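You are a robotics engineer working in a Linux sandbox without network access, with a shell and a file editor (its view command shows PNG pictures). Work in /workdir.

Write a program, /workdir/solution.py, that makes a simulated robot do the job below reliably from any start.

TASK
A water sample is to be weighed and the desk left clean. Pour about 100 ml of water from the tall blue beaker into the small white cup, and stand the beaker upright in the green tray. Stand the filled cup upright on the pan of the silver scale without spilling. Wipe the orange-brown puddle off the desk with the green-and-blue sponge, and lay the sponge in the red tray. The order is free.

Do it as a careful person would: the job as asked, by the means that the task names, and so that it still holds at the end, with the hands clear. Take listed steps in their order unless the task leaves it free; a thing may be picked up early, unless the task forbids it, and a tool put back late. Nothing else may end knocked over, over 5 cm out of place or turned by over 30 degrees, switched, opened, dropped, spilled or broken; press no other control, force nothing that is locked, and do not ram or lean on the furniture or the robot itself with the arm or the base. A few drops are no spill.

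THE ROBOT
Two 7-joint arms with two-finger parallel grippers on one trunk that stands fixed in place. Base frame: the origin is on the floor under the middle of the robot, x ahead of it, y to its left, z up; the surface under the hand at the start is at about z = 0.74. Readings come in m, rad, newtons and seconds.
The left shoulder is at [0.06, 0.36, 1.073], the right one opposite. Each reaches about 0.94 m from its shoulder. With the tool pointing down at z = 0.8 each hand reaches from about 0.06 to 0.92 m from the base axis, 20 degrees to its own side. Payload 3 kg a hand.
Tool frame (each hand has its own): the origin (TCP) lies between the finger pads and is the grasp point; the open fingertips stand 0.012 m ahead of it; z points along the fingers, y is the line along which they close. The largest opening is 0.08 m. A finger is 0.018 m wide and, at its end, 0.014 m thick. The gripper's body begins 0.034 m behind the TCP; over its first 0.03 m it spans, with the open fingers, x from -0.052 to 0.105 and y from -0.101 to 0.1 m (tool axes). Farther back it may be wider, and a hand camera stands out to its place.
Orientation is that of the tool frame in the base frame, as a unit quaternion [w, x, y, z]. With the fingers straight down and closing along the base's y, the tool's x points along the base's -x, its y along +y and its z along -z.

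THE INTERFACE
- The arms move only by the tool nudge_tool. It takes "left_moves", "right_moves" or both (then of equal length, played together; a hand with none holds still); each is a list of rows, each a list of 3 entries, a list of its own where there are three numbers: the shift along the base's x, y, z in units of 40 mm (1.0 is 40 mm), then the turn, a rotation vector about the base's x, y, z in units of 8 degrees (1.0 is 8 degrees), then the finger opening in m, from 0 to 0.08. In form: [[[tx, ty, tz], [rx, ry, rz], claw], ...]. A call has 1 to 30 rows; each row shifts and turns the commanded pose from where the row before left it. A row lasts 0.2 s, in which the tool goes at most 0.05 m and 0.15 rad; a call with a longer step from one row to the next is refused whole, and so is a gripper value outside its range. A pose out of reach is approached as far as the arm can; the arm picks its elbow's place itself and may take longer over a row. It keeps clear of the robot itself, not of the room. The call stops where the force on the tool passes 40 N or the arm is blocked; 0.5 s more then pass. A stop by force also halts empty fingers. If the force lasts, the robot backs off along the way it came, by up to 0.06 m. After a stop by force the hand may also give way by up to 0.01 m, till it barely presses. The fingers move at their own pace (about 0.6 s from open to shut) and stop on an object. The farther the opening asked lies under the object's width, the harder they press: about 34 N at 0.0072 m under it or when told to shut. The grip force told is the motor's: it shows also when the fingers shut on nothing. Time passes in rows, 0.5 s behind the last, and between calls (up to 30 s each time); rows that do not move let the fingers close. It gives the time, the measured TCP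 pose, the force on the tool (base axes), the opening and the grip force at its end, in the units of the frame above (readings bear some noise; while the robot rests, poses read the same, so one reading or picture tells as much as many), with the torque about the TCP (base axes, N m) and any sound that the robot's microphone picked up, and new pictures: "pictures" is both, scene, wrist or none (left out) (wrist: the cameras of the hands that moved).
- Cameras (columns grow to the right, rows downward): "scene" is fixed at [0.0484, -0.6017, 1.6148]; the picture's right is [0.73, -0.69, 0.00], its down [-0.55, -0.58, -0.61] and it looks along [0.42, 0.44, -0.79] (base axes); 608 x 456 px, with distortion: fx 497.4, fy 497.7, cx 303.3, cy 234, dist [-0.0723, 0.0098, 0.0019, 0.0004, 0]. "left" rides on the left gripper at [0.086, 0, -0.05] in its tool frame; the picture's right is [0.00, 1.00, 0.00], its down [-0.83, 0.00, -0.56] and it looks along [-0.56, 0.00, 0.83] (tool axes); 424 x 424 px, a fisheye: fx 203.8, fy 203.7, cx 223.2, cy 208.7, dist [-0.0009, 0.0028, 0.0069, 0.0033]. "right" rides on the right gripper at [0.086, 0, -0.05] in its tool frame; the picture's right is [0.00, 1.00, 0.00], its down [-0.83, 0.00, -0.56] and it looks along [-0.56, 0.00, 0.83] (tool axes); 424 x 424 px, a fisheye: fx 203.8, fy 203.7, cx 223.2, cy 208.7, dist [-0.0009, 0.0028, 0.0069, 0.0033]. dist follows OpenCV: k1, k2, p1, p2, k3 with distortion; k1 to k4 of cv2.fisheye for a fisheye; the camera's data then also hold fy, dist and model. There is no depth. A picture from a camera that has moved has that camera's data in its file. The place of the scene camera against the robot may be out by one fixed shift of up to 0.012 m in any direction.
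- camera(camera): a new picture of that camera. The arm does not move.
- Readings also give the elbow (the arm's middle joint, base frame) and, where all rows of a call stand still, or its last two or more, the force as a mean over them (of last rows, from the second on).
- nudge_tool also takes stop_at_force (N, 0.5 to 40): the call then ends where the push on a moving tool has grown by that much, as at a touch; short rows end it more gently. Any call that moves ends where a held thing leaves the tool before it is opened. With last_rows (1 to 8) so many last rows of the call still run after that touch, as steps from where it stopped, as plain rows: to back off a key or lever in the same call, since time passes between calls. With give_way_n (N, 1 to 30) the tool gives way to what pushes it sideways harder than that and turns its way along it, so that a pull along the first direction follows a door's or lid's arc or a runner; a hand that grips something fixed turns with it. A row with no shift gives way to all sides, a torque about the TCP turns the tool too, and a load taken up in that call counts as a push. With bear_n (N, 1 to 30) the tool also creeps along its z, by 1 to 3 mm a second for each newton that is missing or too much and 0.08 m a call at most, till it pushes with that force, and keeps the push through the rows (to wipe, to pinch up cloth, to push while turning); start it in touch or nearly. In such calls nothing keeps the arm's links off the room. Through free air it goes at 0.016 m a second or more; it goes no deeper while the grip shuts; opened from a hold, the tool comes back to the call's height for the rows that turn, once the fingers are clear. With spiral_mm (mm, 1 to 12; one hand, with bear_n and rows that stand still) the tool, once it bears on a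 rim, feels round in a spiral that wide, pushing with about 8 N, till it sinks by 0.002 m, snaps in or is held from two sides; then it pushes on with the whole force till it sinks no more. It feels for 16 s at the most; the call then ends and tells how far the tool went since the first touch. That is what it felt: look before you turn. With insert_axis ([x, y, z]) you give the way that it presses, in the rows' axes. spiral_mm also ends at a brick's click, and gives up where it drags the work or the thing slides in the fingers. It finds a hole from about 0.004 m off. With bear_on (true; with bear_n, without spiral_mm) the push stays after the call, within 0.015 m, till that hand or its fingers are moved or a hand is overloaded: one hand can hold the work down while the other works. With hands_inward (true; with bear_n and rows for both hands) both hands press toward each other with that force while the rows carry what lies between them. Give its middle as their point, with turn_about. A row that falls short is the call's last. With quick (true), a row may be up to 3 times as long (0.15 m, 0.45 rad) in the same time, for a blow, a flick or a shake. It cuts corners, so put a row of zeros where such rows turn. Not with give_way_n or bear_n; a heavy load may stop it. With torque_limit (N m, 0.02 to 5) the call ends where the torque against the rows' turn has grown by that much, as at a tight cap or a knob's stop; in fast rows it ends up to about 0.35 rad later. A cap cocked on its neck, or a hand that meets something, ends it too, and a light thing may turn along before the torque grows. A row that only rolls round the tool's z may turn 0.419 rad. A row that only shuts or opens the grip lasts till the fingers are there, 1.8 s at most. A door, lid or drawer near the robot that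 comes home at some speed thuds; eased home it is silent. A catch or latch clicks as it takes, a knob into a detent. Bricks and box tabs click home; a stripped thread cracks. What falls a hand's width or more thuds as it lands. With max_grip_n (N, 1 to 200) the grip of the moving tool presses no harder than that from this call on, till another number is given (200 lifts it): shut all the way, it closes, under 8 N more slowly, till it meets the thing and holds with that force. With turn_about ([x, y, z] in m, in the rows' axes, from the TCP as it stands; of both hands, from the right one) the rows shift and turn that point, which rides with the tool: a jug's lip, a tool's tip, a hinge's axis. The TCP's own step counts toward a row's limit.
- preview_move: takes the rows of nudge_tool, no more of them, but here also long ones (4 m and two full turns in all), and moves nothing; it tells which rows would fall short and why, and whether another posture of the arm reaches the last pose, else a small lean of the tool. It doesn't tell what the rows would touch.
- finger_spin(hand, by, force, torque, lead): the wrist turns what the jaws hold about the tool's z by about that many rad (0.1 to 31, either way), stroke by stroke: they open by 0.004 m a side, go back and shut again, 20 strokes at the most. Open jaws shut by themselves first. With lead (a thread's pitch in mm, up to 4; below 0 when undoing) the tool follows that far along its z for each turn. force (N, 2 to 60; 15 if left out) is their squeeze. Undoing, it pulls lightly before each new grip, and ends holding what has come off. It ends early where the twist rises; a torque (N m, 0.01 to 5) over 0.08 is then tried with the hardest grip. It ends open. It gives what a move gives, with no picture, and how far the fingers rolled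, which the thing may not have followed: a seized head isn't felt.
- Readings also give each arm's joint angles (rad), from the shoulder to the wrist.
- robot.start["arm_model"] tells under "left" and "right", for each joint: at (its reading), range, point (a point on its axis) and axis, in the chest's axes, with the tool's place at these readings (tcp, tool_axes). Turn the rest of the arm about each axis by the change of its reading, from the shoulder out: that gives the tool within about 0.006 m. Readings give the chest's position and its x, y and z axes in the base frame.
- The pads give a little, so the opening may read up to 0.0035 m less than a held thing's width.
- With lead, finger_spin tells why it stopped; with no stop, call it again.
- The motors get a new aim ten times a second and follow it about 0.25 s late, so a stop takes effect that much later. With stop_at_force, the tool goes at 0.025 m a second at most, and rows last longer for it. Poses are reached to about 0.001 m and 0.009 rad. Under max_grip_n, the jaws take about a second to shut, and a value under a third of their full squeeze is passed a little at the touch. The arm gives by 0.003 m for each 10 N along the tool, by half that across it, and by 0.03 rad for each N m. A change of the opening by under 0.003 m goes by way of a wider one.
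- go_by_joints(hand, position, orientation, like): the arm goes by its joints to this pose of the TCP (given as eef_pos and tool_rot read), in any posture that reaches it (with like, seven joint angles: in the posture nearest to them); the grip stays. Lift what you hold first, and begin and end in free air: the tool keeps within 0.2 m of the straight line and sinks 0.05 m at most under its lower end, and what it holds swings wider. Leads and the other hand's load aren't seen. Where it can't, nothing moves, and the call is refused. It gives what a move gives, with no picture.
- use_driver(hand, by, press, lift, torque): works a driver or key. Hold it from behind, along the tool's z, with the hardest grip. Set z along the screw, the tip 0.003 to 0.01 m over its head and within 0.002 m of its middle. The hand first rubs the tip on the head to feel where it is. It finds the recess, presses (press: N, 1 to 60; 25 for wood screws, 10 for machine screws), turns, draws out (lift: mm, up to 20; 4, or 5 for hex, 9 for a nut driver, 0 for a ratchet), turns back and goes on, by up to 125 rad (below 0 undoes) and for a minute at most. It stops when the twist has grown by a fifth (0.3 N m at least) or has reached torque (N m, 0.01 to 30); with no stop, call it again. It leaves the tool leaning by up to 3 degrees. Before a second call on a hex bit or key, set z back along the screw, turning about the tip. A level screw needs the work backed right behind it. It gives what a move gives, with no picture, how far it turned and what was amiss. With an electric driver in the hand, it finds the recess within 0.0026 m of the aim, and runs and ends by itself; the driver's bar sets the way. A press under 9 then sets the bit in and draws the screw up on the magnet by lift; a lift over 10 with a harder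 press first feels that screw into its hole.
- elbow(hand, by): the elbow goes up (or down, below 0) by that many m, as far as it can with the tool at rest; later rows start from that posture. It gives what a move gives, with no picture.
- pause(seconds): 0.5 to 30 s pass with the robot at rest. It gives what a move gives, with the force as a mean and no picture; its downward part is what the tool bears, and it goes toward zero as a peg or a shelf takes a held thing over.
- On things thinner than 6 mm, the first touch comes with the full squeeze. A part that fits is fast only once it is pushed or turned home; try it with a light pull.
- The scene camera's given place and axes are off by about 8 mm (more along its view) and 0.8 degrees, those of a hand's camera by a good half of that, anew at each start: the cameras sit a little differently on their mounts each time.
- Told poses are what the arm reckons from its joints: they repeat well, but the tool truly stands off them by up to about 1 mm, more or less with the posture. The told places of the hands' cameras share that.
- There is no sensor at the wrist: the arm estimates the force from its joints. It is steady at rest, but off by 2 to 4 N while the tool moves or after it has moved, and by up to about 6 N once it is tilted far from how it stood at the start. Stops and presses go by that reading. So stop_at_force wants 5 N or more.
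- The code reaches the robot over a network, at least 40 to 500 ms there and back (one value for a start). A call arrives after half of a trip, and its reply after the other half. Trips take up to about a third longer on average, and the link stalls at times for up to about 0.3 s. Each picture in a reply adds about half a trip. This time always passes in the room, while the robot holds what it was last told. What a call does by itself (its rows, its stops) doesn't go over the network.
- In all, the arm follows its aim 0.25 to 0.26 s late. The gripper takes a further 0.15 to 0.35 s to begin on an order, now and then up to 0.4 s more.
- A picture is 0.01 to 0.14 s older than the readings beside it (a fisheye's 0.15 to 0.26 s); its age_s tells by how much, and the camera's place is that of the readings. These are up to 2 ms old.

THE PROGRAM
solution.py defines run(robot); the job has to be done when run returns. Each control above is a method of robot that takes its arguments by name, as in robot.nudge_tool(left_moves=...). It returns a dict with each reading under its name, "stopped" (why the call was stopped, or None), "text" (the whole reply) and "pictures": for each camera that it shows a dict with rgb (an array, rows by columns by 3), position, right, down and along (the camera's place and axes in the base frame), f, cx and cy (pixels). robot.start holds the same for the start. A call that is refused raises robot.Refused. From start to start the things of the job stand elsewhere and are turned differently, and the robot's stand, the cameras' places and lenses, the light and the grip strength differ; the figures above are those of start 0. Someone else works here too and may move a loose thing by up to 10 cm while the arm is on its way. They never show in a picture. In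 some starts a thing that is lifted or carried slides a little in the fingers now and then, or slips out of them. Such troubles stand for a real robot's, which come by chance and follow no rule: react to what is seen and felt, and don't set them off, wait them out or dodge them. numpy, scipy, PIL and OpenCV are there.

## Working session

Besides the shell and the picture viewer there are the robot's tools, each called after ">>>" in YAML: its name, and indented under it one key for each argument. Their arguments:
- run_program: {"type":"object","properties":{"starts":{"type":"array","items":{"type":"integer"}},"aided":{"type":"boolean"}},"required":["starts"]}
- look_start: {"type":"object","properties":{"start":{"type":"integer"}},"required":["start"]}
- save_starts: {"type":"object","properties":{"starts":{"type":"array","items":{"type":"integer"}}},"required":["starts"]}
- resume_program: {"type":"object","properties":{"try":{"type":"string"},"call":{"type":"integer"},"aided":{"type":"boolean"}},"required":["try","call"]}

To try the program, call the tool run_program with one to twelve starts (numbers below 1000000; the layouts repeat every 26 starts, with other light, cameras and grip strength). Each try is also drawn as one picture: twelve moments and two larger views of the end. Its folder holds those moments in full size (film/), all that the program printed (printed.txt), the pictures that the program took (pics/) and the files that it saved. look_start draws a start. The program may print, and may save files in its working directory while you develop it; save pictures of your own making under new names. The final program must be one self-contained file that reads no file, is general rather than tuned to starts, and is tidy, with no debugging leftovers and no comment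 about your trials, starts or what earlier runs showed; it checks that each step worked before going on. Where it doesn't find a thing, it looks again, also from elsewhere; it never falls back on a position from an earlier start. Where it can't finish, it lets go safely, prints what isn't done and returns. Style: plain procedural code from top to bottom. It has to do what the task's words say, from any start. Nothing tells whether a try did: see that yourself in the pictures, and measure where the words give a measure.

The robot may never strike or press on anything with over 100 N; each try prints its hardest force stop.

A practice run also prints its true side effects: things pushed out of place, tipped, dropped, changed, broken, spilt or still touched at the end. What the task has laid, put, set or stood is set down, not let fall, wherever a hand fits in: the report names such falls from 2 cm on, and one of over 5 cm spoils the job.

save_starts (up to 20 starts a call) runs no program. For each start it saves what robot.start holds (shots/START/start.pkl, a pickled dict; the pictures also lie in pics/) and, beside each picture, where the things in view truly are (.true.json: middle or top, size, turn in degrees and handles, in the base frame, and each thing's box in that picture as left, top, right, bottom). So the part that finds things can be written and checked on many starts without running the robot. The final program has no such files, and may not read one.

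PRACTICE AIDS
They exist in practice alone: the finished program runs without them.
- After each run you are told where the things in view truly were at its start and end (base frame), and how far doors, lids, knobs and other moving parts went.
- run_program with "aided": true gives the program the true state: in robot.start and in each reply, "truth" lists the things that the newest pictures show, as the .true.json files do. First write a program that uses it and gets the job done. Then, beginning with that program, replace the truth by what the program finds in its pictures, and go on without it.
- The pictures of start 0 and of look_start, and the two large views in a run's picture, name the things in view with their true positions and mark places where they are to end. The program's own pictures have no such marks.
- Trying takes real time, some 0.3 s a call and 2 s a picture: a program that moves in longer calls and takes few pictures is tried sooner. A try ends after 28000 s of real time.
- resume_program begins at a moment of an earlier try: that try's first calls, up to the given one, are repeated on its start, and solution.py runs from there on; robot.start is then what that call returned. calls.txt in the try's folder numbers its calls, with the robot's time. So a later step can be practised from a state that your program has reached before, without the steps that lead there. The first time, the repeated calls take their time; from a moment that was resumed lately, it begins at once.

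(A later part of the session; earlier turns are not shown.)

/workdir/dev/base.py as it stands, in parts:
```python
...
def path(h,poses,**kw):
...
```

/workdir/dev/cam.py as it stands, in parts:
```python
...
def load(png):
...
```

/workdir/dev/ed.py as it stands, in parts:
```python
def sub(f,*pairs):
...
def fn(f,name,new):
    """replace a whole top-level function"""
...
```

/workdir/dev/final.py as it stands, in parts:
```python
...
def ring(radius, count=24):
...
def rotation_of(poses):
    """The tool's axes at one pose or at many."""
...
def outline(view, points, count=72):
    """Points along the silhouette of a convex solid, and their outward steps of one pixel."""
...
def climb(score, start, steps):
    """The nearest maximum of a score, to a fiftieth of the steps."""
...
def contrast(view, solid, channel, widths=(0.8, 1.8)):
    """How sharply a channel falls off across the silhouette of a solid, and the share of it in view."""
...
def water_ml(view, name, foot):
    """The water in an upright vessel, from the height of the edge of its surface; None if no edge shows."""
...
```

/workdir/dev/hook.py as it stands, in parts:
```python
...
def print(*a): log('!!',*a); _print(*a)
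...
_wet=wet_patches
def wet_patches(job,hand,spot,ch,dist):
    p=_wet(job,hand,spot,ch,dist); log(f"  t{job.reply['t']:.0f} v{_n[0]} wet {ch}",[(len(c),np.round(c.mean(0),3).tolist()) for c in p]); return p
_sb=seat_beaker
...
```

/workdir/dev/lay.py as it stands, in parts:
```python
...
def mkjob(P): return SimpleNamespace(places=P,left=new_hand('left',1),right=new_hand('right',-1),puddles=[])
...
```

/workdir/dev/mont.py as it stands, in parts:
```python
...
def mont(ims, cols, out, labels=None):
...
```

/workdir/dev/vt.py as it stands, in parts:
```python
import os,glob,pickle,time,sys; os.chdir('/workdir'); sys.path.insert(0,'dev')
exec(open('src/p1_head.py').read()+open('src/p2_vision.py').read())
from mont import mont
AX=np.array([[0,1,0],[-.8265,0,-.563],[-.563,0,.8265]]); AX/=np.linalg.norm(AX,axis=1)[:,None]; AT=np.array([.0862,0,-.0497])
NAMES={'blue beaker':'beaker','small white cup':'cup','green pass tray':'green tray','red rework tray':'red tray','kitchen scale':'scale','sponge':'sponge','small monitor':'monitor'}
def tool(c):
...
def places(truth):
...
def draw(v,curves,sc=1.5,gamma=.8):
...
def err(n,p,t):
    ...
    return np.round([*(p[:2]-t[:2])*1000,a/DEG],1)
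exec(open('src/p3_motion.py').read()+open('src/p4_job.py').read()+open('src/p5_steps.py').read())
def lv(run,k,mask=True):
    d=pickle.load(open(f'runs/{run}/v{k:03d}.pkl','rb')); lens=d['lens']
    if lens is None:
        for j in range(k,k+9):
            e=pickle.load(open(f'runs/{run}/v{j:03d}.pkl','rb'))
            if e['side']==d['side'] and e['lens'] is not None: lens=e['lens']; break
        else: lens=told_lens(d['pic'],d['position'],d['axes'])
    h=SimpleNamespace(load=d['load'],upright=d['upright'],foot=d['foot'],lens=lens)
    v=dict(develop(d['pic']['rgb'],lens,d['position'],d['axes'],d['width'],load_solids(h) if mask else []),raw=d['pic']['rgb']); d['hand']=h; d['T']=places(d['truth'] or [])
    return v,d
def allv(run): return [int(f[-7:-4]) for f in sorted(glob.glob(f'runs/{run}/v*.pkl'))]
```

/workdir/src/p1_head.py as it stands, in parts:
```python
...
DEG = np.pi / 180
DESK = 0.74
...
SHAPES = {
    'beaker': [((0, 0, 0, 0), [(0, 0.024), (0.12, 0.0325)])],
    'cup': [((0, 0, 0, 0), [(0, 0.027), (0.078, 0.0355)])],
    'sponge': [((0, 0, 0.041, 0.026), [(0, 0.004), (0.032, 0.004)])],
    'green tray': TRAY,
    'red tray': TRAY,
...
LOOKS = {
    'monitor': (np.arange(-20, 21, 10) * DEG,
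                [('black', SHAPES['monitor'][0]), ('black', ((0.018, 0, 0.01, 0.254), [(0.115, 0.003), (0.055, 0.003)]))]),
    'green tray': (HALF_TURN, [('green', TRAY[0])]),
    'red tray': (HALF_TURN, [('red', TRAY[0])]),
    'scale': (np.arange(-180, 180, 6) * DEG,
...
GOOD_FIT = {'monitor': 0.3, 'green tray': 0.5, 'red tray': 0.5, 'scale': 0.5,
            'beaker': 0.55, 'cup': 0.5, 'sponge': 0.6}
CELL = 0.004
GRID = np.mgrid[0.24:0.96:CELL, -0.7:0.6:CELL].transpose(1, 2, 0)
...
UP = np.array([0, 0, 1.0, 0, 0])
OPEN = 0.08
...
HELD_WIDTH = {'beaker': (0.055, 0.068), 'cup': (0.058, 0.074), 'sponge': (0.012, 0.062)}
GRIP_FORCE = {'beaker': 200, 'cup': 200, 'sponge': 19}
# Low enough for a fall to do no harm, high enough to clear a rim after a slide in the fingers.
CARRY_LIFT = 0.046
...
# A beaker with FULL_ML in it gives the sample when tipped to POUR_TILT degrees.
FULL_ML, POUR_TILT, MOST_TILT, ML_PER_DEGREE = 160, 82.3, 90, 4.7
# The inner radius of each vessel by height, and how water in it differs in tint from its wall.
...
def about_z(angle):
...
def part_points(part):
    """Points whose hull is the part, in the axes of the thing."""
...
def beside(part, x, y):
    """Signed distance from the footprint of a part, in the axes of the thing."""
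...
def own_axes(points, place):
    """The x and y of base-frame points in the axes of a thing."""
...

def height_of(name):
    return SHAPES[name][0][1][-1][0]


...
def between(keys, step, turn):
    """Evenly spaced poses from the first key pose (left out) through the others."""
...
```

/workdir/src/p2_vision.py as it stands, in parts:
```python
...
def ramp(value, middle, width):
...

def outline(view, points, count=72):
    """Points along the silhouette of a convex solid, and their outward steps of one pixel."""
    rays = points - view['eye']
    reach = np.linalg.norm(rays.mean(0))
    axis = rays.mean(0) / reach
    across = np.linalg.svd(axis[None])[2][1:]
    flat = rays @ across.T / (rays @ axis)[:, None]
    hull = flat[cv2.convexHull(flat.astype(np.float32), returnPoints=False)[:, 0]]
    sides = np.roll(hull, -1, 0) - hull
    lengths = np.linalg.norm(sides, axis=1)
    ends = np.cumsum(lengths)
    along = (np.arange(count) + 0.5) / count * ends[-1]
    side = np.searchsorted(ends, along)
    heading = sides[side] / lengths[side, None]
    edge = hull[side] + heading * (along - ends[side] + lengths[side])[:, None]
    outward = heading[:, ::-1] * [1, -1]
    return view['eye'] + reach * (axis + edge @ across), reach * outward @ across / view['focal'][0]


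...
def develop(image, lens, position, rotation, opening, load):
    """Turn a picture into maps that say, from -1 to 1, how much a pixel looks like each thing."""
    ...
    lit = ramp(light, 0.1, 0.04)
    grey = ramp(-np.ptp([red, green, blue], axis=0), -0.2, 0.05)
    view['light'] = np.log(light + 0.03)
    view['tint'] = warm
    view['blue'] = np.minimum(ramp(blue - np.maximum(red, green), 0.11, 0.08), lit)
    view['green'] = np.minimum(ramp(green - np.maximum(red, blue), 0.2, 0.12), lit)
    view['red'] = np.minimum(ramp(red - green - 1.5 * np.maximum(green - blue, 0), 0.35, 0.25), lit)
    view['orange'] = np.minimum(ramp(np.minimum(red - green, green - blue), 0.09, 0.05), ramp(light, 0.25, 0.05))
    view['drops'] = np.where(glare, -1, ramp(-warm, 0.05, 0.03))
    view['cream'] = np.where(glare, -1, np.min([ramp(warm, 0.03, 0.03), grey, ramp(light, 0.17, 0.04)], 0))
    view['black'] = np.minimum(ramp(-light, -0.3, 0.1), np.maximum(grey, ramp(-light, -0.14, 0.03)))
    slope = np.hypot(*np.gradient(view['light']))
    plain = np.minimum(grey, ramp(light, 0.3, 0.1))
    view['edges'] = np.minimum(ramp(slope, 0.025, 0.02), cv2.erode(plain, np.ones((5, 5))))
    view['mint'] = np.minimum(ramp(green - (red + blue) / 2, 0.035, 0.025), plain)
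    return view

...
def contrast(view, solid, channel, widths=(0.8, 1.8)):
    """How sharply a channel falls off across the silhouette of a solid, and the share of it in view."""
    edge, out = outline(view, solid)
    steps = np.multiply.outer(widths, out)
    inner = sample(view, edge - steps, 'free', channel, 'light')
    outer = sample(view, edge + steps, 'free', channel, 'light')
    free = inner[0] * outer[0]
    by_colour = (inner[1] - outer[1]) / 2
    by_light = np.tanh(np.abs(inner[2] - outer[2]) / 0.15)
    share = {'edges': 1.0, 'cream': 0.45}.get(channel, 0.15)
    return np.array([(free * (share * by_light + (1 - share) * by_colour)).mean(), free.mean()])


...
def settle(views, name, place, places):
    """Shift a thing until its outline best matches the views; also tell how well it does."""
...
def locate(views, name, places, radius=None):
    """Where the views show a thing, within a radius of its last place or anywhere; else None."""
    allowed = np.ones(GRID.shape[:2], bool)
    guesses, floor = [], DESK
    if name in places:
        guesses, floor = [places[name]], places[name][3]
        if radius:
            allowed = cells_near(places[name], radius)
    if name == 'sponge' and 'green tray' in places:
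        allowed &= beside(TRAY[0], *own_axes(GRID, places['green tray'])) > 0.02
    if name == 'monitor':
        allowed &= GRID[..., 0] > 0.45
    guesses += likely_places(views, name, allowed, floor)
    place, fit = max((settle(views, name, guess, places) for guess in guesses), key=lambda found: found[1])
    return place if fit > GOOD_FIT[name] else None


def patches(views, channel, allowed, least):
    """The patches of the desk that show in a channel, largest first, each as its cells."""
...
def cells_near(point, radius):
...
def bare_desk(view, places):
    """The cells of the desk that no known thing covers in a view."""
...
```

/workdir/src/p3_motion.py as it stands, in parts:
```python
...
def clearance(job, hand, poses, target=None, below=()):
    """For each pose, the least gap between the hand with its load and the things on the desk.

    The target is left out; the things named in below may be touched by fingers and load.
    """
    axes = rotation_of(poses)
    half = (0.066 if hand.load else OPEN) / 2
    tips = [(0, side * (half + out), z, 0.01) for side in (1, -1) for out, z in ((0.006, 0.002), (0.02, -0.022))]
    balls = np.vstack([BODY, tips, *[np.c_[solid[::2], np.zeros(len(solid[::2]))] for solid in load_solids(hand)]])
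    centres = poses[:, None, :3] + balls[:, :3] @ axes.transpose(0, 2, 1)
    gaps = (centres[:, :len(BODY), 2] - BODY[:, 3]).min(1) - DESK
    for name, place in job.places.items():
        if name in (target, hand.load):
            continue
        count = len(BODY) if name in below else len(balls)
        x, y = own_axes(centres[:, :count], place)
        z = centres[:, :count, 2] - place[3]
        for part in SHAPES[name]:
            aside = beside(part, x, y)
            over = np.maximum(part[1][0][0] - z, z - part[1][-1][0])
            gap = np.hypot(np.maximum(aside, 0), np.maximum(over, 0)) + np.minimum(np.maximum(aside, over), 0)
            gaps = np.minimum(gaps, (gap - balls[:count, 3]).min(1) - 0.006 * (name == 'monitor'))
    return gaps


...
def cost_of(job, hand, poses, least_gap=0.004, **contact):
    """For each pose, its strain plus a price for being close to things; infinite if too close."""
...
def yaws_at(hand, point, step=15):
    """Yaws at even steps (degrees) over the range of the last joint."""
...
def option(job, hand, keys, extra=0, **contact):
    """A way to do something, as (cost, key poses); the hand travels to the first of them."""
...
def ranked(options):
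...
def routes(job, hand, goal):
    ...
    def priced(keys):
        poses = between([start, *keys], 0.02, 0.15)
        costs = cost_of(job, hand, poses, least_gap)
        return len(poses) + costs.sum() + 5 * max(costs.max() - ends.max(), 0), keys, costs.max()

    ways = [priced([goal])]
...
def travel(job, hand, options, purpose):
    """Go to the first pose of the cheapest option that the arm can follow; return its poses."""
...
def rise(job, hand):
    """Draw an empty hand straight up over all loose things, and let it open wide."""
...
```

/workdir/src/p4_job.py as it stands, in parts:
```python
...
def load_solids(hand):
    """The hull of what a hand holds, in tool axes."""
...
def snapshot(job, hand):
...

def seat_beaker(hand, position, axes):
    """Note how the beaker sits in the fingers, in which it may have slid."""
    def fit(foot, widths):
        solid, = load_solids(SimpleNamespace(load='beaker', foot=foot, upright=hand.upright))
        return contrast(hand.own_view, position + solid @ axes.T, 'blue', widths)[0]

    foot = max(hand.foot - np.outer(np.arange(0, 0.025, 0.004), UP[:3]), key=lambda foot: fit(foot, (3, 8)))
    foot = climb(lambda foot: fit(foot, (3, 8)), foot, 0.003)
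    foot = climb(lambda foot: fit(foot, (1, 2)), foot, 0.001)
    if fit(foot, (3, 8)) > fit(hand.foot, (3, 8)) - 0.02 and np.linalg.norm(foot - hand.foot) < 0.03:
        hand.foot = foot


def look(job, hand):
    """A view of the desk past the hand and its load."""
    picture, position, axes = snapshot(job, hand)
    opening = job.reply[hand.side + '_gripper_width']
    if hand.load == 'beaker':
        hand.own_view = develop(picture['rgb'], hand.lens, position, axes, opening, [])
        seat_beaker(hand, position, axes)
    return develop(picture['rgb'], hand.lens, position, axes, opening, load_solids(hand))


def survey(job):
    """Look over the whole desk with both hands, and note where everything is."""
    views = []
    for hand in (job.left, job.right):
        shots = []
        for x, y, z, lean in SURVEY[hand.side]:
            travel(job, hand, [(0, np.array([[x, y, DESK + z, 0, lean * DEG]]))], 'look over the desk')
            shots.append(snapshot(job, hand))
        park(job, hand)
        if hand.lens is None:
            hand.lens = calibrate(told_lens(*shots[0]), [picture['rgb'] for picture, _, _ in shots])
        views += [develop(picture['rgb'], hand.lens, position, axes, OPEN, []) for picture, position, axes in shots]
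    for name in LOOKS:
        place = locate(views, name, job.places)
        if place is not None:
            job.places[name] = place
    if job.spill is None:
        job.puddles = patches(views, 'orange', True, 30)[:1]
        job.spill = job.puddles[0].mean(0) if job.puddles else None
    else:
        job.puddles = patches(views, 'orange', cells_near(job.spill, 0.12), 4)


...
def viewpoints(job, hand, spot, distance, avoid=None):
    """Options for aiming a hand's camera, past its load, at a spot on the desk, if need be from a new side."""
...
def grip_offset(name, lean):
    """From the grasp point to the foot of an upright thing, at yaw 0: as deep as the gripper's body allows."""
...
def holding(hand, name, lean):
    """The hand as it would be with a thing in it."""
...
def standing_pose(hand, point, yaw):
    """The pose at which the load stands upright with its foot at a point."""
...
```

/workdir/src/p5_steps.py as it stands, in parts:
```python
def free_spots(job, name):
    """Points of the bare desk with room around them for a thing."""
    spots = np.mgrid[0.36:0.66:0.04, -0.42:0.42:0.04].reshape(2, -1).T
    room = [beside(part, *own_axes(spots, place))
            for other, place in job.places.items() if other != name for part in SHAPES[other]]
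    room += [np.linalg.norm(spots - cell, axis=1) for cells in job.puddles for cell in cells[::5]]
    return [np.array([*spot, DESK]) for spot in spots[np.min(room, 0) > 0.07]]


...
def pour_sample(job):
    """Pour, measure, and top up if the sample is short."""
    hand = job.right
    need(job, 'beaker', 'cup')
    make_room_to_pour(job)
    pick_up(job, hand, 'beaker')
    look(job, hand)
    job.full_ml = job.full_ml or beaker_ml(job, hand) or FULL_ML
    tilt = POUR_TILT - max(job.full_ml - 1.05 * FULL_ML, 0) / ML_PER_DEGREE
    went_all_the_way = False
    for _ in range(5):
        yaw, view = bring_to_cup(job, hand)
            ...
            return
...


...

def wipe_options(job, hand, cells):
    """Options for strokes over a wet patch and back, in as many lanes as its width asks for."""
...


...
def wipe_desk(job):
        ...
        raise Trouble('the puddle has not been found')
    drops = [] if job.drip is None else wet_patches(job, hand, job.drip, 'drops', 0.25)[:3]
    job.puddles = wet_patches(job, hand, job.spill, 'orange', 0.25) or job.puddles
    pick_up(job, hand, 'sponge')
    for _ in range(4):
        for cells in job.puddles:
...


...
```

```bash
cd /workdir; cat > /tmp/cupev2.py <<'E'
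import pickle,numpy as np
R=pickle.load(open('/tmp/cupev.pkl','rb'))
def base(r,s=.15,sh=.45): return (r['free']*(sh*np.tanh(abs(r['dl'])/s)+(1-sh)*r['col'])).mean()/max(r['free'].mean(),.45)
def ridge(r,s): return (r['rfree']*np.tanh(r['ridge_in']/s)).mean()/max(r['rfree'].mean(),.45)
def ridge2(r,s): return (r['rfree']*np.tanh(np.minimum(r['ridge_in'],abs(r['ridge_out']))/s)).mean()/max(r['rfree'].mean(),.45)
S={'base':base,'s.08':lambda r:base(r,.08),'s.08 .7':lambda r:base(r,.08,.7),'s.15 1':lambda r:base(r,.15,1),'s.08 1':lambda r:base(r,.08,1),'ridge':lambda r:ridge(r,.08),'ridge2':lambda r:ridge2(r,.06),'mix':lambda r:.6*base(r)+.4*ridge(r,.08),'mix2':lambda r:.6*base(r,.1,.6)+.4*ridge(r,.06)}
for n,f in S.items():
    print(n)
    for on in (False,True):
        t=np.array([f(r) for r in R if r['first'] and r['on']==on and r['e']<.012]); x=np.array([f(r) for r in R if not r['first'] and r['on']==on])
        print('  on' if on else '  desk',len(t),'true',np.round(np.percentile(t,[0,3,10,50]),2),len(x),'false',np.round(np.percentile(x,[50,90,97,100]),2))
print([(r['run'],r['k'],round(r['e'],3)) for r in R if r['first'] and r['e']>.008])
E
python /tmp/cupev2.py
```

```text
base
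  desk 146 true [0.5  0.59 0.61 0.68] 102 false [0.26 0.35 0.39 0.55]
  on 40 true [0.39 0.4  0.46 0.56] 82 false [0.31 0.41 0.47 0.55]
s.08
  desk 146 true [0.56 0.62 0.65 0.71] 102 false [0.32 0.4  0.44 0.57]
  on 40 true [0.43 0.45 0.5  0.6 ] 82 false [0.38 0.46 0.53 0.61]
s.08 .7
  desk 146 true [0.7  0.74 0.76 0.8 ] 102 false [0.43 0.59 0.66 0.72]
  on 40 true [0.63 0.64 0.68 0.73] 82 false [0.5  0.62 0.65 0.68]
s.15 1
  desk 146 true [0.61 0.72 0.79 0.84] 102 false [0.43 0.73 0.85 0.89]
  on 40 true [0.73 0.75 0.76 0.82] 82 false [0.51 0.63 0.68 0.74]
s.08 1
  desk 146 true [0.76 0.84 0.87 0.91] 102 false [0.57 0.82 0.9  0.95]
  on 40 true [0.83 0.84 0.85 0.9 ] 82 false [0.65 0.79 0.83 0.87]
ridge
  desk 146 true [-0.06  0.31  0.49  0.74] 102 false [0.14 0.4  0.6  0.88]
  on 40 true [0.31 0.42 0.52 0.96] 82 false [0.23 0.43 0.51 0.56]
ridge2
  desk 146 true [-0.08  0.29  0.47  0.73] 102 false [0.12 0.38 0.57 0.82]
  on 40 true [0.26 0.35 0.47 0.88] 82 false [0.23 0.42 0.5  0.53]
mix
  desk 146 true [0.33 0.5  0.58 0.7 ] 102 false [0.2  0.33 0.45 0.62]
  on 40 true [0.36 0.46 0.52 0.71] 82 false [0.29 0.39 0.43 0.48]
mix2
  desk 146 true [0.4  0.56 0.64 0.75] 102 false [0.27 0.42 0.54 0.7 ]
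  on 40 true [0.46 0.54 0.6  0.77] 82 false [0.36 0.48 0.52 0.57]
[]
```

```bash
cd /workdir; cat >> /tmp/cupev2.py <<'E'
print('-----')
from scipy.optimize import minimize
R=[r for r in R if not r['first'] or r['e']<.012]
y=np.array([r['first'] for r in R]); on=np.array([r['on'] for r in R])
def sect(r,s):
    a=(r['free']*np.tanh(abs(r['dl'])/s)).mean(0).reshape(12,6).mean(1); w=r['free'].mean(0).reshape(12,6).mean(1); ok=w>.5
    return np.sort(a[ok]/w[ok])[:4].mean() if ok.sum()>3 else 0
F={'l':lambda r:base(r,.15,1),'c':lambda r:base(r,.15,0),'r':lambda r:ridge(r,.08),'s':lambda r:sect(r,.15)}
for ks in ('lc','lcr','lcs','cs','lcrs'):
    X=np.array([[F[k](r) for k in ks]+[1] for r in R])
    w=minimize(lambda w:np.logaddexp(0,-(2*y-1)*(X@w)).sum()+.003*(w[:-1]**2).sum(),np.zeros(X.shape[1])).x
    n=w[:-1].sum(); s=X[:,:-1]@w[:-1]/n
    print(ks,np.round(w[:-1]/n,2),'thr',round(-w[-1]/n,2))
    for o in (False,True): print('   ',o,np.round(np.percentile(s[y&(on==o)],[0,3,10,50]),2),np.round(np.percentile(s[~y&(on==o)],[50,90,97,100]),2))
E
python /tmp/cupev2.py | sed -n '/-----/,$p'
```

```text
-----
lc [0.63 0.37] thr 0.56
    False [0.57 0.65 0.67 0.73] [0.32 0.47 0.54 0.65]
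    True [0.52 0.53 0.58 0.64] [0.38 0.49 0.54 0.58]
lcr [0.51 0.37 0.12] thr 0.52
    False [0.56 0.62 0.64 0.72] [0.29 0.41 0.49 0.58]
    True [0.47 0.51 0.58 0.65] [0.35 0.44 0.47 0.52]
lcs [0.59 0.37 0.04] thr 0.55
    False [0.56 0.63 0.66 0.72] [0.31 0.45 0.53 0.63]
    True [0.5  0.51 0.56 0.63] [0.36 0.47 0.52 0.57]
cs [0.53 0.47] thr 0.36
    False [0.41 0.46 0.49 0.57] [0.13 0.25 0.35 0.49]
    True [0.28 0.3  0.35 0.44] [0.2  0.28 0.34 0.4 ]
lcrs [ 0.59  0.35  0.12 -0.07] thr 0.55
    False [0.58 0.64 0.66 0.74] [0.31 0.44 0.51 0.59]
    True [0.49 0.53 0.61 0.68] [0.37 0.47 0.5  0.55]
```

```bash
cd /workdir; export PYTHONPATH=dev:$PYTHONPATH; grep -h inhand runs/02[1-5]_*/log.txt | sed -E 's/.*err \[//; s/\]//' | awk '{printf "%s ", $3} END{print ""}'; grep -l "SLID beaker" runs/*/log.txt | tr '\n' ' '; cat > /tmp/sb.py <<'E'
from vt import *
ims=[];lab=[]
for run,k in [('025_start72',12),('025_start72',10),('025_start71',12),('025_start66',12)]:
    v,d=lv(run,k,False); h=d['hand']
    def sol(foot):
        s,=load_solids(SimpleNamespace(load='beaker',foot=foot,upright=h.upright)); return d['position']+s@d['axes'].T
    print(run,k,[round(float(contrast(v,sol(h.foot-[0,0,z]),'blue',(3,8))[0]),2) for z in np.arange(-.004,.025,.004)])
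    ims.append(draw(v,[outline(v,sol(h.foot))[0],outline(v,sol(h.foot-[0,0,.018]))[0]],1.1)); lab.append(f'{run[-2:]}:{k}')
    ims.append(cv2.resize(cv2.cvtColor(np.uint8(v['blue']*127+128),cv2.COLOR_GRAY2BGR),None,fx=1.1,fy=1.1)); lab.append('blue')
mont(ims,4,'dev/v.png',lab)
E
python /tmp/sb.py
```

```text
inhand inhand inhand inhand inhand inhand inhand inhand inhand inhand inhand inhand inhand inhand inhand inhand inhand inhand inhand inhand inhand inhand inhand inhand inhand -1.1 -4.1 -0.6 -1.4 -1.6 -3.9 0.5 -0.7 0.4 -2.7 -1. -0.1 -1.5 -0.9 -0. -5.5 -2. -1.2 -1.5 -4.7 -0.3 -1.1 -2.9 -0.9 -0.4 -2.4 -2.9 -4.9 -3.3 -2.4 -0.8 -0.8 -1.3 0.1 -0.4 -2.1 -0.8 -1.4 -18.5 -2. -0.7 -1. -1.2 -0.7 -5.1 -2.4 -1.3 -1.8 -1.3 -1.3 -3.9 -1.4 -1.6 -0.9 -2. -1.6 -1. -1.8 -1.7 -1.1 
runs/021_start53/log.txt runs/021_start57/log.txt runs/021_start61/log.txt runs/021_start64/log.txt 025_start72 12 [0.15, 0.21, 0.2, 0.19, 0.2, 0.22, 0.23, 0.24]
025_start72 10 [0.27, 0.34, 0.31, 0.3, 0.29, 0.29, 0.29, 0.29]
025_start71 12 [0.26, 0.35, 0.3, 0.29, 0.3, 0.29, 0.29, 0.28]
025_start66 12 [0.3, 0.37, 0.35, 0.33, 0.31, 0.3, 0.29, 0.28]
```

View /workdir/dev/v.png

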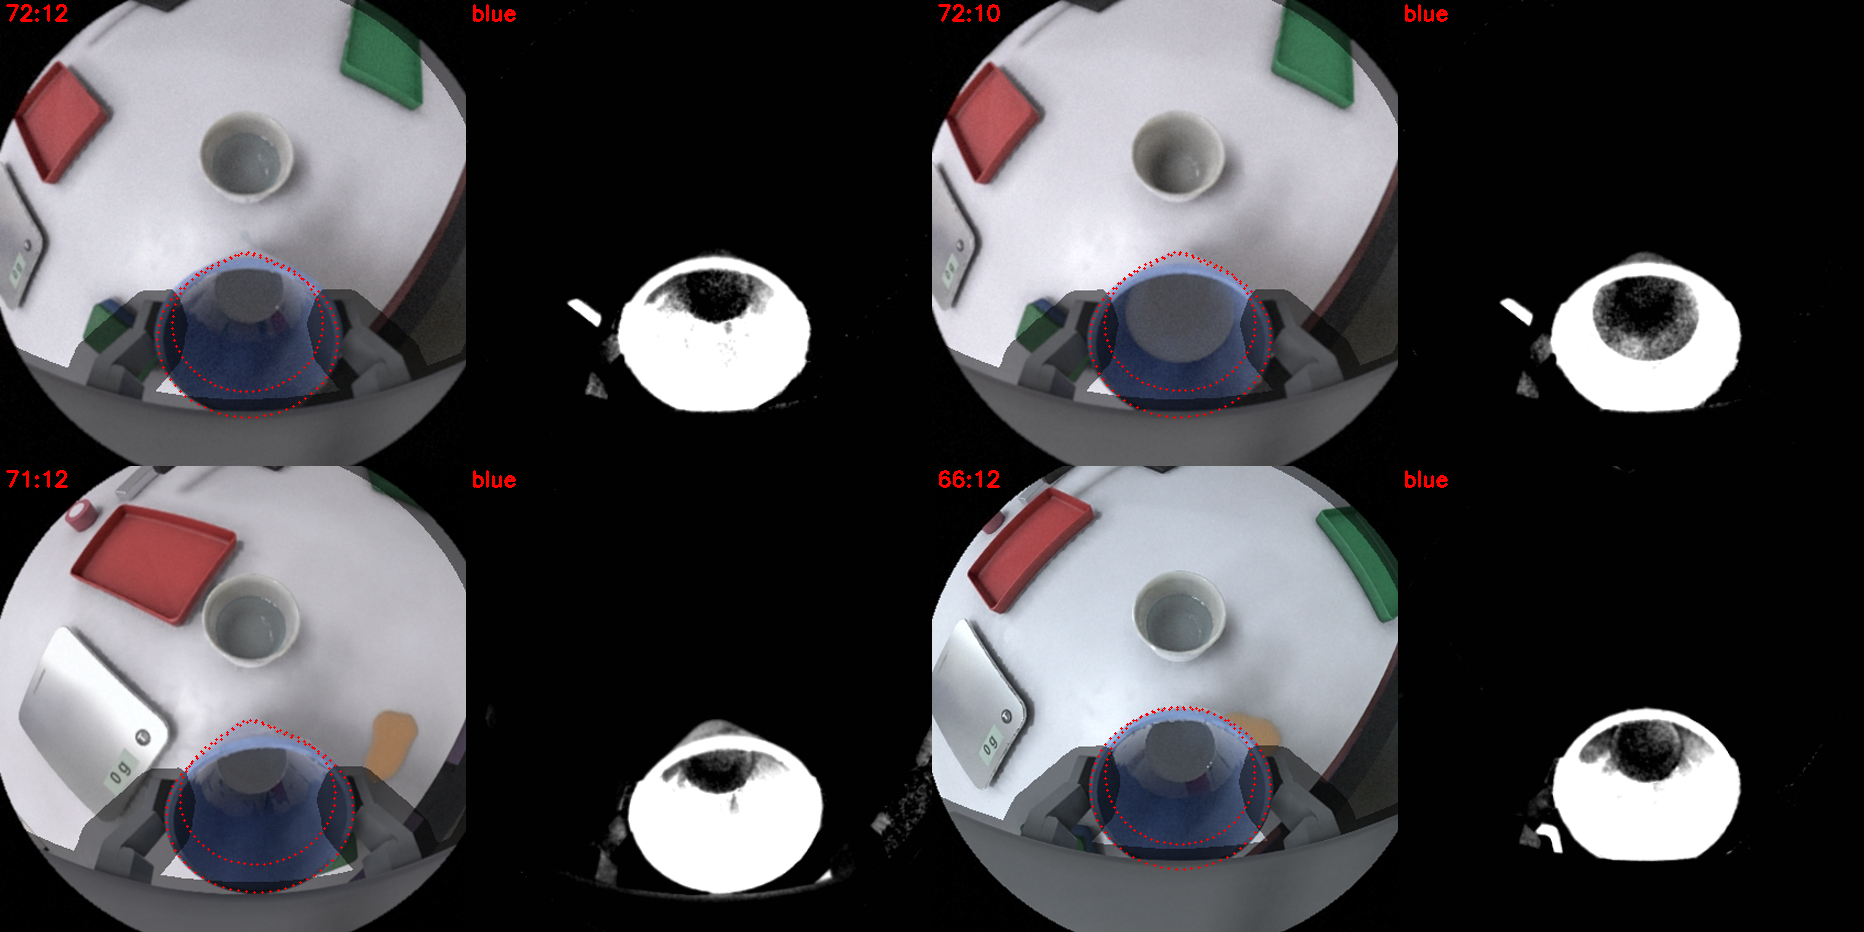

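```bash
cd /workdir; grep -H "SLID\|slipped" runs/021_*/log.txt runs/025_*/log.txt | sed 's/runs.//;s/.log.txt//' | cut -c1-170; grep -H "HOLD beaker" runs/021_start{53,57,61,64}/log.txt | cut -c1-170
```

```text
021_start53:  t94 SLID beaker stow>put_away>arrive>travel>move [-21.1  -0.5  37.9] tilt 1 top -927 lean 0 w 0.0627
021_start53:  t134 SLID cup stow>put_away>arrive>travel>move [ 24.9 -86.8  43.4] tilt 30 top -786 lean 0 w 0.0
021_start53:!! Trying to stand the cup on the scale: the cup slipped out of the left hand
021_start53:  t200 SLID cup stow>put_away>arrive>travel>move [ 1.3 -0.2 33.2] tilt 1 top -797 lean 0 w 0.07
021_start53:  t252 SLID sponge wipe_desk>wipe>touch_down [-1.4  0.5  5. ] tilt None top 16 lean 0 w 0.0246
021_start53:  t263 SLID sponge wipe_desk>wipe>move [-0.9 -0.7  2.7] tilt None top 18 lean 0 w 0.0246
021_start53:  t273 SLID sponge wipe_desk>wipe>move [-0.9  0.3  7.8] tilt None top 17 lean 0 w 0.0244
021_start53:  t286 SLID sponge stow>put_away>set_down>touch_down [-1.7  0.1  4.7] tilt None top 16 lean 0 w 0.0246
021_start54:!! Trying to pour the sample: the beaker slipped out of the right hand
021_start55:  t160 SLID sponge wipe_desk>wipe>move [-2.3 -0.5  3.4] tilt None top 17 lean 0 w 0.0248
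021_start55:  t177 SLID sponge wipe_desk>wipe>move [-3.   0.6  7.5] tilt None top 18 lean 0 w 0.0245
021_start56:  t169 SLID sponge wipe_desk>wipe>touch_down [-0.6 -0.1  6.2] tilt None top 16 lean 0 w 0.0241
021_start56:  t188 SLID sponge wipe_desk>wipe>move [-0.5 -0.3  8.9] tilt None top 18 lean 0 w 0.0241
021_start56:  t200 SLID sponge stow>put_away>set_down>touch_down [-1.5 -0.2  6.6] tilt None top 17 lean 0 w 0.0241
021_start57:  t54 SLID beaker pour_sample>tip>arrive>observe>snapshot>stay [-21.7   0.1  37.8] tilt 0 top -839 lean 0 w 0.0631
021_start57:  t153 SLID sponge wipe_desk>wipe>touch_down [-0.2 -0.8  6.5] tilt None top 17 lean 0 w 0.0253
021_start57:  t160 SLID sponge wipe_desk>wipe>move [-0.5  0.   3.9] tilt None top 18 lean 0 w 0.0257
021_start57:  t172 SLID sponge wipe_desk>wipe>move [-0.7 -0.7  8.4] tilt None top 18 lean 0 w 0.0253
021_start58:  t171 SLID sponge wipe_desk>wipe>touch_down [-1.9 -0.4  4.9] tilt None top 16 lean 0 w 0.0264
021_start58:  t182 SLID sponge wipe_desk>wipe>move [-1.1 -1.4  1.7] tilt None top 18 lean 0 w 0.0267
021_start58:  t190 SLID sponge wipe_desk>wipe>move [-3.4 -0.   7.6] tilt None top 18 lean 0 w 0.0264
021_start59:  t165 SLID sponge wipe_desk>wipe>move [ 0.7 -1.4  3.6] tilt None top 17 lean 0 w 0.0234
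021_start59:  t181 SLID sponge wipe_desk>wipe>move [ 0.8 -0.5  8.4] tilt None top 18 lean 0 w 0.023
021_start59:  t196 SLID sponge stow>put_away>set_down>touch_down [1.7 0.9 4.8] tilt None top 17 lean 0 w 0.0234
021_start60:  t143 SLID sponge wipe_desk>wipe>touch_down [-1.7 -0.4  3.6] tilt None top 16 lean 0 w 0.0252
021_start60:  t150 SLID sponge wipe_desk>wipe>move [-0.6 -0.7  0.9] tilt None top 19 lean 0 w 0.0252
021_start60:  t157 SLID sponge wipe_desk>wipe>move [-2.7  0.2  6.4] tilt None top 17 lean 0 w 0.0252
021_start60:  t168 SLID sponge stow>put_away>set_down>touch_down [-1.2  0.6  3.5] tilt None top 17 lean 0 w 0.0252
021_start61:  t60 SLID beaker pour_sample>tip>observe>snapshot>stay [-21.1  -0.2  36.9] tilt 36 top -835 lean 36 w 0.0632
021_start61:  t148 SLID sponge wipe_desk>wipe>touch_down [-0.2 -0.3  4.1] tilt None top 17 lean 0 w 0.0273
021_start61:  t169 SLID sponge wipe_desk>wet_patches>wet_patches>travel>move [-0.6  0.2  6.9] tilt None top 17 lean 0 w 0.027
021_start62:  t186 SLID sponge wipe_desk>wipe>move [-0.2 -1.6  2.9] tilt None top 18 lean 0 w 0.0267
021_start62:  t204 SLID sponge wipe_desk>wet_patches>wet_patches>travel>move [ 0.2 -0.7  6.2] tilt None top 17 lean 0 w 0.0266
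021_start62:  t231 SLID sponge stow>put_away>set_down>touch_down [-0.2  0.4  3. ] tilt None top 16 lean 0 w 0.0267
021_start63:  t163 SLID sponge wipe_desk>wipe>move [-1.2 -1.4  4.5] tilt None top 17 lean 0 w 0.0253
021_start63:  t178 SLID sponge wipe_desk>wipe>move [-2.5  0.1  7.8] tilt None top 18 lean 0 w 0.0251
021_start64:  t76 SLID beaker pour_sample>tip>move [-21.    1.1  36.9] tilt 1 top -839 lean 0 w 0.0632
021_start64:  t117 SLID cup stow>put_away>arrive>travel>move [ 6.9 -0.2 32.7] tilt 1 top -797 lean 0 w 0.07
021_start64:  t166 SLID sponge wipe_desk>wipe>touch_down [-3.6 -0.1  6. ] tilt None top 17 lean 0 w 0.024
021_start64:  t173 SLID sponge wipe_desk>wipe>move [-2.5  1.3  2.9] tilt None top 18 lean 0 w 0.024
021_start64:  t185 SLID sponge wipe_desk>wipe>move [-4.   0.2  8.4] tilt None top 19 lean 0 w 0.0236
021_start64:  t204 SLID sponge stow>put_away>set_down>touch_down [-3.7 -0.5  4.2] tilt None top 16 lean 0 w 0.024
025_start72:  t129 SLID cup stow>put_away>arrive>travel>move [41.   6.5 81.2] tilt 76 top -773 lean 0 w 0.0
025_start72:!! Trying to stand the cup on the scale: the cup slipped out of the left hand
025_start76:  t168 SLID sponge wipe_desk>wipe>move [-1.6 -1.7  0.9] tilt None top 19 lean 0 w 0.0248
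025_start76:  t178 SLID sponge wipe_desk>wet_patches>wet_patches>travel>move [-6.4 -0.1  8.1] tilt None top 19 lean 0 w 0.0241
runs/021_start53/log.txt:  t62 HOLD beaker pour_sample>pick_up>move [-23.3   0.   36.5] tilt 0 top -838 lean 0 w 0.0636
runs/021_start57/log.txt:  t48 HOLD beaker pour_sample>pick_up>move [-23.5   0.2  35.9] tilt 0 top -838 lean 0 w 0.0638
runs/021_start61/log.txt:  t49 HOLD beaker pour_sample>pick_up>move [-23.5   0.7  36.4] tilt 0 top -838 lean 0 w 0.0638
runs/021_start64/log.txt:  t58 HOLD beaker pour_sample>pick_up>move [-23.3   0.6  35.5] tilt 0 top -838 lean 0 w 0.064
```

```bash
cd /workdir; export PYTHONPATH=dev:$PYTHONPATH; cat > /tmp/sb.py <<'E'
from vt import *
E=[];M=[]
for run in [os.path.basename(r) for r in sorted(glob.glob('runs/021_*')+glob.glob('runs/025_*'))]:
  row=[]
  for k in allv(run):
    d=pickle.load(open(f'runs/{run}/v{k:03d}.pkl','rb'))
    if d['load']!='beaker': continue
    t=[t for t in d['truth'] or [] if t['name']=='blue beaker']
    v,d=lv(run,k); h=d['hand']; own=dict(v,free=np.ones_like(v['free']))
    frame=d['axes']@rotation_of([0,0,0,0,h.upright]).T
    rim=ring(0.0325,32)+[0,0,.12]
    def fit(foot,w): return contrast(own,d['position']+(rim+foot)@frame.T,'blue',w)[0]
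    f0=grip_offset('beaker',h.upright)
    foot=max(f0-np.outer(np.arange(0,.025,.004),UP[:3]),key=lambda f:fit(f,(3,8)))
    foot=climb(lambda f:fit(f,(3,8)),foot,.003); foot=climb(lambda f:fit(f,(1,2)),foot,.001)
    e=(d['position']+frame@(foot+[0,0,.06])-t[0]['centre'])@frame*1000 if t else np.zeros(3)
    E.append([*e,fit(foot,(3,8))])
    up=abs(d['pose'][4]-h.upright)<.05
    ml=water_ml(own,'beaker',d['position']+frame@foot) if up else None
    row.append(f"{np.round((foot-f0)*1000).astype(int).tolist()}{ml and round(ml)}".replace(' ',''))
  print(run[-2:],*row)
E=np.array(E); print(np.round(E.mean(0),2),np.round(E.std(0),2),np.round(E.min(0),2),np.round(E.max(0),2))
E
python /tmp/sb.py
```

```text
53 [0,0,1]154 [-2,0,1]155 [-2,0,0]None [-2,0,1]60 [-2,0,1]59 [-1,-1,0]58
54 [0,0,-2]155 [0,0,0]154 [0,0,0]154 [0,0,-1]None [0,0,0]118 [0,0,0]64 [1,-1,-1]61
55 [1,-1,0]156 [1,0,2]154 [0,0,1]None [0,0,2]60 [1,0,2]60 [1,0,0]59
56 [0,0,0]155 [0,0,1]154 [0,0,0]None [-1,0,1]58 [-1,0,1]59 [-1,0,0]60
57 [0,0,-1]157 [-2,0,1]155 [-2,0,0]None [-2,0,0]63 [-2,0,0]63 [-1,0,-1]62
58 [0,0,0]154 [0,0,0]154 [0,0,-1]None [0,0,0]60 [0,0,0]60 [-1,-1,0]60
59 [0,0,-4]166 [-1,0,1]153 [0,0,0]None [-1,0,1]57 [-1,0,1]58 [0,0,-5]63
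60 [0,-1,-1]155 [0,0,1]153 [0,0,1]None [0,0,1]113 [0,0,1]114 [1,-1,-1]60
61 [0,0,-1]157 [-1,0,0]155 [-2,0,-1]None [-2,0,0]65 [-2,0,-1]64 [-1,-1,-1]61
62 [0,-1,0]153 [-1,0,0]154 [0,0,0]None [-1,0,0]59 [-1,0,0]59 [1,-1,0]58
63 [0,0,-1]159 [0,0,1]156 [0,0,0]None [-2,0,1]61 [-2,0,1]60 [-2,0,1]61
64 [0,0,1]153 [0,0,0]153 [0,0,0]None [-2,0,1]57 [-2,0,1]57 [-2,0,1]58
65 [0,0,0]154 [0,1,0]155 [0,0,0]None [0,1,0]60 [0,0,0]60
66 [-1,0,-3]161 [-1,0,1]154 [-1,0,0]None [-1,0,1]60 [0,1,-2]63
67 [0,0,-1]154 [0,0,0]153 [0,0,-1]None [0,0,0]57 [-1,0,0]58
68 [1,-1,-1]156 [0,0,-1]154 [0,0,-1]None [0,0,-1]61 [0,0,-1]58
69 [0,0,0]155 [0,0,0]154 [0,0,1]None [0,0,0]58 [0,0,1]58
70 [0,0,0]156 [0,0,0]153 [0,0,0]None [0,0,0]58 [0,-1,-1]57
71 [0,0,-1]155 [0,0,0]153 [-1,0,0]None [-1,0,1]56 [-1,0,0]57
72 [2,0,-1]156 [1,0,0]154 [2,0,-1]None [0,0,0]60 [0,-1,0]56
73 [0,0,0]154 [0,0,0]155 [1,0,0]None [0,0,0]59 [1,0,-1]56
74 [0,0,0]154 [0,0,0]155 [0,0,-1]None [0,0,0]59 [0,0,-1]58
75 [1,0,0]153 [0,0,0]153 [1,0,-1]None [0,0,0]59 [0,0,0]57
76 [-1,0,-1]155 [-1,0,-1]154 [-1,0,-2]None [-1,0,-1]64 [0,0,-2]62
[-0.47 -0.21 -0.49  0.84] [0.59 0.5  0.93 0.06] [-1.85 -1.42 -5.35  0.58] [1.63 0.9  1.14 0.96]
```

```bash
cd /workdir/src; cat > /tmp/e.py <<'E'
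from ed import *
sub('p1_head.py',
"'beaker': 0.55, 'cup': 0.5, 'sponge': 0.6}","'beaker': 0.55, 'cup': 0.56, 'sponge': 0.6}",
"GRIP_FORCE = {'beaker': 200, 'cup': 200, 'sponge': 19}","GRIP_FORCE = {'beaker': 200, 'cup': 12, 'sponge': 19}",
"= 160, 82.3, 90, 4.7","= 155, 82.3, 90, 4.7",
'''def height_of(name):''','''def room_at(places, points, but=None):
    """The distance from points to the nearest footprint."""
    return np.min([beside(part, *own_axes(points, place))
                   for name, place in places.items() if name != but for part in SHAPES[name]], 0)


def height_of(name):''')
sub('p2_vision.py',
'''def outline(view,''','''def dip(channel):
    """How far each pixel lies under the median of its surroundings."""
    coarse = np.uint8(np.clip(128 + 400 * cv2.GaussianBlur(channel, (0, 0), 1.2), 0, 255))
    return (np.float32(cv2.medianBlur(coarse, 51)) - coarse) / 400


def outline(view,''',
"np.where(glare, -1, ramp(-warm, 0.05, 0.03))","np.minimum(ramp(dip(warm), 0.016, 0.01), ramp(dip(view['light'] + 0.1), 0.035, 0.02))",
"'cream': 0.45}","'cream': 0.62}",
'''    place, fit = max((settle(views, name, guess, places) for guess in guesses), key=lambda found: found[1])
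    return place if fit > GOOD_FIT[name] else None
''','''    best, best_fit = None, GOOD_FIT[name]
    for guess in guesses:
        place, fit = settle(views, name, guess, places)
        unmoved = name in places and np.linalg.norm((place - places[name])[:2]) < 0.012
        if fit + 0.1 * unmoved > best_fit:
            best, best_fit = place, fit + 0.1 * unmoved
    return best
''')
sub('p3_motion.py',
"half = (0.066 if hand.load else OPEN) / 2","half = (np.mean(HELD_WIDTH[hand.load]) if hand.load else OPEN) / 2",
'''        return len(poses) + costs.sum() + 5 * max(costs.max() - ends.max(), 0), keys, costs.max()
''','''        hoist = bool(hand.load) * (poses[:, 2].max() - max(start[2], goal[2]))
        return len(poses) + costs.sum() + 5 * max(costs.max() - ends.max(), 0) + 400 * max(hoist, 0), keys, costs.max()
''')
fn('p4_job.py','seat_beaker','''
def seat_beaker(hand, position, axes):
    """Note from its rim how the beaker sits in the fingers, in which it may have slid."""
    frame = axes @ rotation_of([0, 0, 0, 0, hand.upright]).T
    rim = part_points(SHAPES['beaker'][0])[32:]

    def fit(foot, widths=(3, 8)):
        return contrast(hand.own_view, position + (rim + foot) @ frame.T, 'blue', widths)[0]

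    foot = max(hand.foot - np.outer(np.arange(0, 0.025, 0.004), UP[:3]), key=fit)
    foot = climb(lambda foot: fit(foot, (1, 2)), climb(fit, foot, 0.003), 0.001)
    if fit(foot) > 0.5:
        hand.foot = foot
''')
fn('p4_job.py','look','''
def look(job, hand):
    """A view of the desk past the hand and its load."""
    picture, position, axes = snapshot(job, hand)
    view = develop(picture['rgb'], hand.lens, position, axes, job.reply[hand.side + '_gripper_width'], load_solids(hand))
    if hand.load == 'beaker':
        hand.own_view = dict(view, free=np.ones_like(view['free']))
        seat_beaker(hand, position, axes)
    return view
''')
sub('p4_job.py','''    else:
        job.puddles = patches(views, 'orange', cells_near''','''    elif not job.puddles:
        job.puddles = patches(views, 'orange', cells_near''')
fn('p5_steps.py','free_spots','''
def free_spots(job, name):
    """Points of the bare desk with room around them for a thing."""
    spots = np.mgrid[0.36:0.66:0.04, -0.42:0.42:0.04].reshape(2, -1).T
    room = [np.linalg.norm(spots - cell, axis=1) for cells in job.puddles for cell in cells[::5]]
    return [np.array([*spot, DESK]) for spot in spots[np.min([room_at(job.places, spots, name), *room], 0) > 0.07]]
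''')
sub('p5_steps.py',"1.05 * FULL_ML","1.08 * FULL_ML")
fn('p5_steps.py','wipe_options','''
def strokes_over(job, hand, cells, yaw, margin):
    """Strokes over a wet patch and back, lane by lane, that keep a margin from things; and the share they miss."""
    across, along = own_axes(cells, (0, 0, yaw))
    spread = max(np.ptp(across) / 2 + margin - 0.045, 0)
    lanes = (across.min() + across.max()) / 2 + np.linspace(-spread, spread, 1 + int(np.ceil(spread / 0.035)))
    line = np.arange(along.min() - 0.04, along.max() + 0.044, 0.005)
    strokes, missed = [], np.ones(len(cells), bool)
    for lane in lanes:
        poses = np.array([standing_pose(hand, about_z(yaw) @ [lane, y, DESK], yaw) for y in line])
        free = np.flatnonzero((clearance(job, hand, poses) > margin) & (poses[:, 0] > 0.31))
        if len(free) > 5:
            strokes += list(poses[free[[-1, 0, -1] if len(strokes) % 2 else [0, -1, 0]]])
            missed &= (np.abs(across - lane) > 0.042) | (along < line[free[0]] - 0.02) | (along > line[free[-1]] + 0.02)
    return strokes, missed.mean()


def wipe_options(job, hand, cells):
    options = []
    for yaw in yaws_at(hand, cells.mean(0)):
        for margin, price in ((0.02, 0), (0.007, 3)):
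            strokes, missed = strokes_over(job, hand, cells, yaw, margin)
            if missed < 0.5:
                on_the_way = cost_of(job, hand, between(strokes, 0.03, 1)).max()
                options.append(option(job, hand, [strokes[0] + UP * CARRY_LIFT, *strokes],
                                      price + on_the_way + 300 * missed))
    return options
''')
fn('p5_steps.py','wet_patches','''
def wet_patches(job, hand, spot, channel, distance, allowed=True):
    """Look at the desk around a spot for what is left of the puddle, or for drops of water."""
    rise(job, hand)
    travel(job, hand, viewpoints(job, hand, spot, distance), 'look at the desk')
    view = look(job, hand)
    return patches([view], channel, cells_near(spot, 0.12) & bare_desk(view, job.places) & allowed, 4)
''')
sub('p5_steps.py','''    drops = [] if job.drip is None else wet_patches(job, hand, job.drip, 'drops', 0.25)[:3]
    job.puddles = wet_patches(job, hand, job.spill, 'orange', 0.25) or job.puddles
''','''    drops = []
    if job.drip is not None:
        drops = wet_patches(job, hand, job.drip, 'drops', 0.25, room_at(job.places, GRID) > 0.03)[:3]
''')
E
PYTHONPATH=../dev:$PYTHONPATH python /tmp/e.py; cd ..; sed -i 's/def wet_patches(job,hand,spot,ch,dist):/def wet_patches(job,hand,spot,ch,*a):/; s/p=_wet(job,hand,spot,ch,dist)/p=_wet(job,hand,spot,ch,*a)/' dev/hook.py
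export PYTHONPATH=dev:$PYTHONPATH
cat > /tmp/ev.py <<'E'
from lay import *
import time
for run in [os.path.basename(r) for r in sorted(glob.glob('runs/021_*')+glob.glob('runs/025_*'))]:
    VD=[lv(run,k) for k in range(1,7)]; V=[v for v,d in VD]; T={}
    for v,d in VD: T.update(d['T'])
    P={}
    for n in LOOKS:
        p=locate(V,n,P)
        if p is not None: P[n]=p
    bad={n:(err(n,P.get(n),T.get(n))) for n in LOOKS if n not in P or (n in T and np.abs(err(n,P[n],T[n])[:2]).max()>7)}
    cells=patches(V,'orange',True,30)[0]
    dr=[];wp=[]
    for k in allv(run):
        d=pickle.load(open(f'runs/{run}/v{k:03d}.pkl','rb'))
        if 'wet_patches' in d['where'] and not d['load']:
            v,d=lv(run,k); c=v['eye']+v['axes'][2]*.25
            dr=[(len(q),np.round(q.mean(0),2).tolist()) for q in patches([v],'drops',cells_near(c,.12)&bare_desk(v,d['places'])&(room_at(d['places'],GRID)>.03),4)]
            job=mkjob(d['places']); t=time.time()
            for lean in (0,-24):
                h=holding(job.left,'sponge',lean*DEG); r=ranked(wipe_options(job,h,cells)); wp.append(r and (round(float(r[0][0]),1),round(r[0][1][0,3]/DEG),len(r[0][1])-1))
            wp.append(round(time.time()-t,1))
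            break
    print(run[-2:],bad,len(cells),dr,wp)
E
python /tmp/ev.py
```

```text
53 {'scale': array([-8.7, -2.8, -0. ])} 323 [] [(0.1, -5, 6), (0.0, -5, 6), 0.3]
54 {} 311 [] [(0.0, 4, 6), (0.0, 4, 6), 0.3]
55 {'red tray': array([ 7.6, -0.2,  0.2])} 362 [] [(0.2, -30, 6), (0.0, 0, 6), 0.3]
56 {} 327 [] [(0.0, 6, 6), (0.0, 6, 6), 0.3]
57 {'scale': array([-7.9,  1.9, -0.2])} 309 [(4, [0.35, -0.07])] [(0.0, -6, 6), (0.0, -6, 6), 0.3]
58 {} 316 [] [(0.0, -6, 6), (0.0, -6, 6), 0.3]
59 {} 361 [] [(0.0, 6, 6), (0.0, 6, 6), 0.3]
60 {} 320 [] [(0.3, -51, 6), (0.3, -51, 6), 0.3]
61 {} 320 [] [(0.0, 5, 6), (0.0, 5, 6), 0.3]
62 {} 315 [] [(0.1, -6, 6), (0.0, -6, 6), 0.3]
63 {'sponge': array([-7.2,  2.7, -0.1])} 311 [(9, [0.47, -0.04])] [(0.0, 6, 6), (0.0, 6, 6), 0.3]
64 {} 311 [] [(0.0, -5, 6), (0.0, -5, 6), 0.3]
65 {'monitor': array([-1.8, -8.2, -0.4]), 'red tray': array([-1. , -8. ,  0.5])} 304 [] [(0.0, 3, 6), (0.0, 3, 6), 0.3]
66 {'red tray': array([-12.1,  -0.6,  -0. ]), 'scale': array([-11.4,  -2.2,  -0.1]), 'cup': array([-9.6,  0.2,  0. ]), 'sponge': array([-8.9, -0.6, -0.2])} 297 [] [(0.0, -5, 6), (0.0, -5, 6), 0.3]
67 {} 340 [] [(0.0, 0, 6), (0.0, 0, 6), 0.3]
68 {} 319 [] [(0.2, -31, 6), (0.0, -1, 6), 0.3]
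69 {'red tray': array([ 0.5, -9.6,  0.3]), 'scale': array([-4.2, -9.6, -0.8]), 'cup': array([ 0.9, -7.8,  0. ]), 'sponge': array([  4.2, -11.5,  -0.9])} 342 [(10, [0.58, 0.12])] [(0.0, 4, 6), (0.0, 4, 6), 0.3]
70 {} 353 [(7, [0.46, -0.02])] [(6.8, -110, 6), (7.7, -110, 6), 0.3]
71 {} 316 [] [(0.0, 3, 6), (0.0, 3, 6), 0.3]
72 {} 285 [] []
73 {'red tray': array([ 2.5, -7.3,  0.2])} 346 [] [(0.0, 4, 6), (0.0, 4, 6), 0.3]
74 {'monitor': array([-8.3, -4.3, -1. ]), 'red tray': array([-8.5, -3.9,  0.5]), 'scale': array([-12.1,  -4.7,  -0.3]), 'sponge': array([-8.6, -4.1, -0.3])} 337 [] [(0.0, -5, 6), (0.0, -5, 6), 0.3]
75 {} 363 [] [(0.0, -6, 6), (0.0, -6, 6), 0.3]
76 {} 337 [(4, [0.68, 0.03])] [(0.0, -6, 6), (0.0, -6, 6), 0.3]
```

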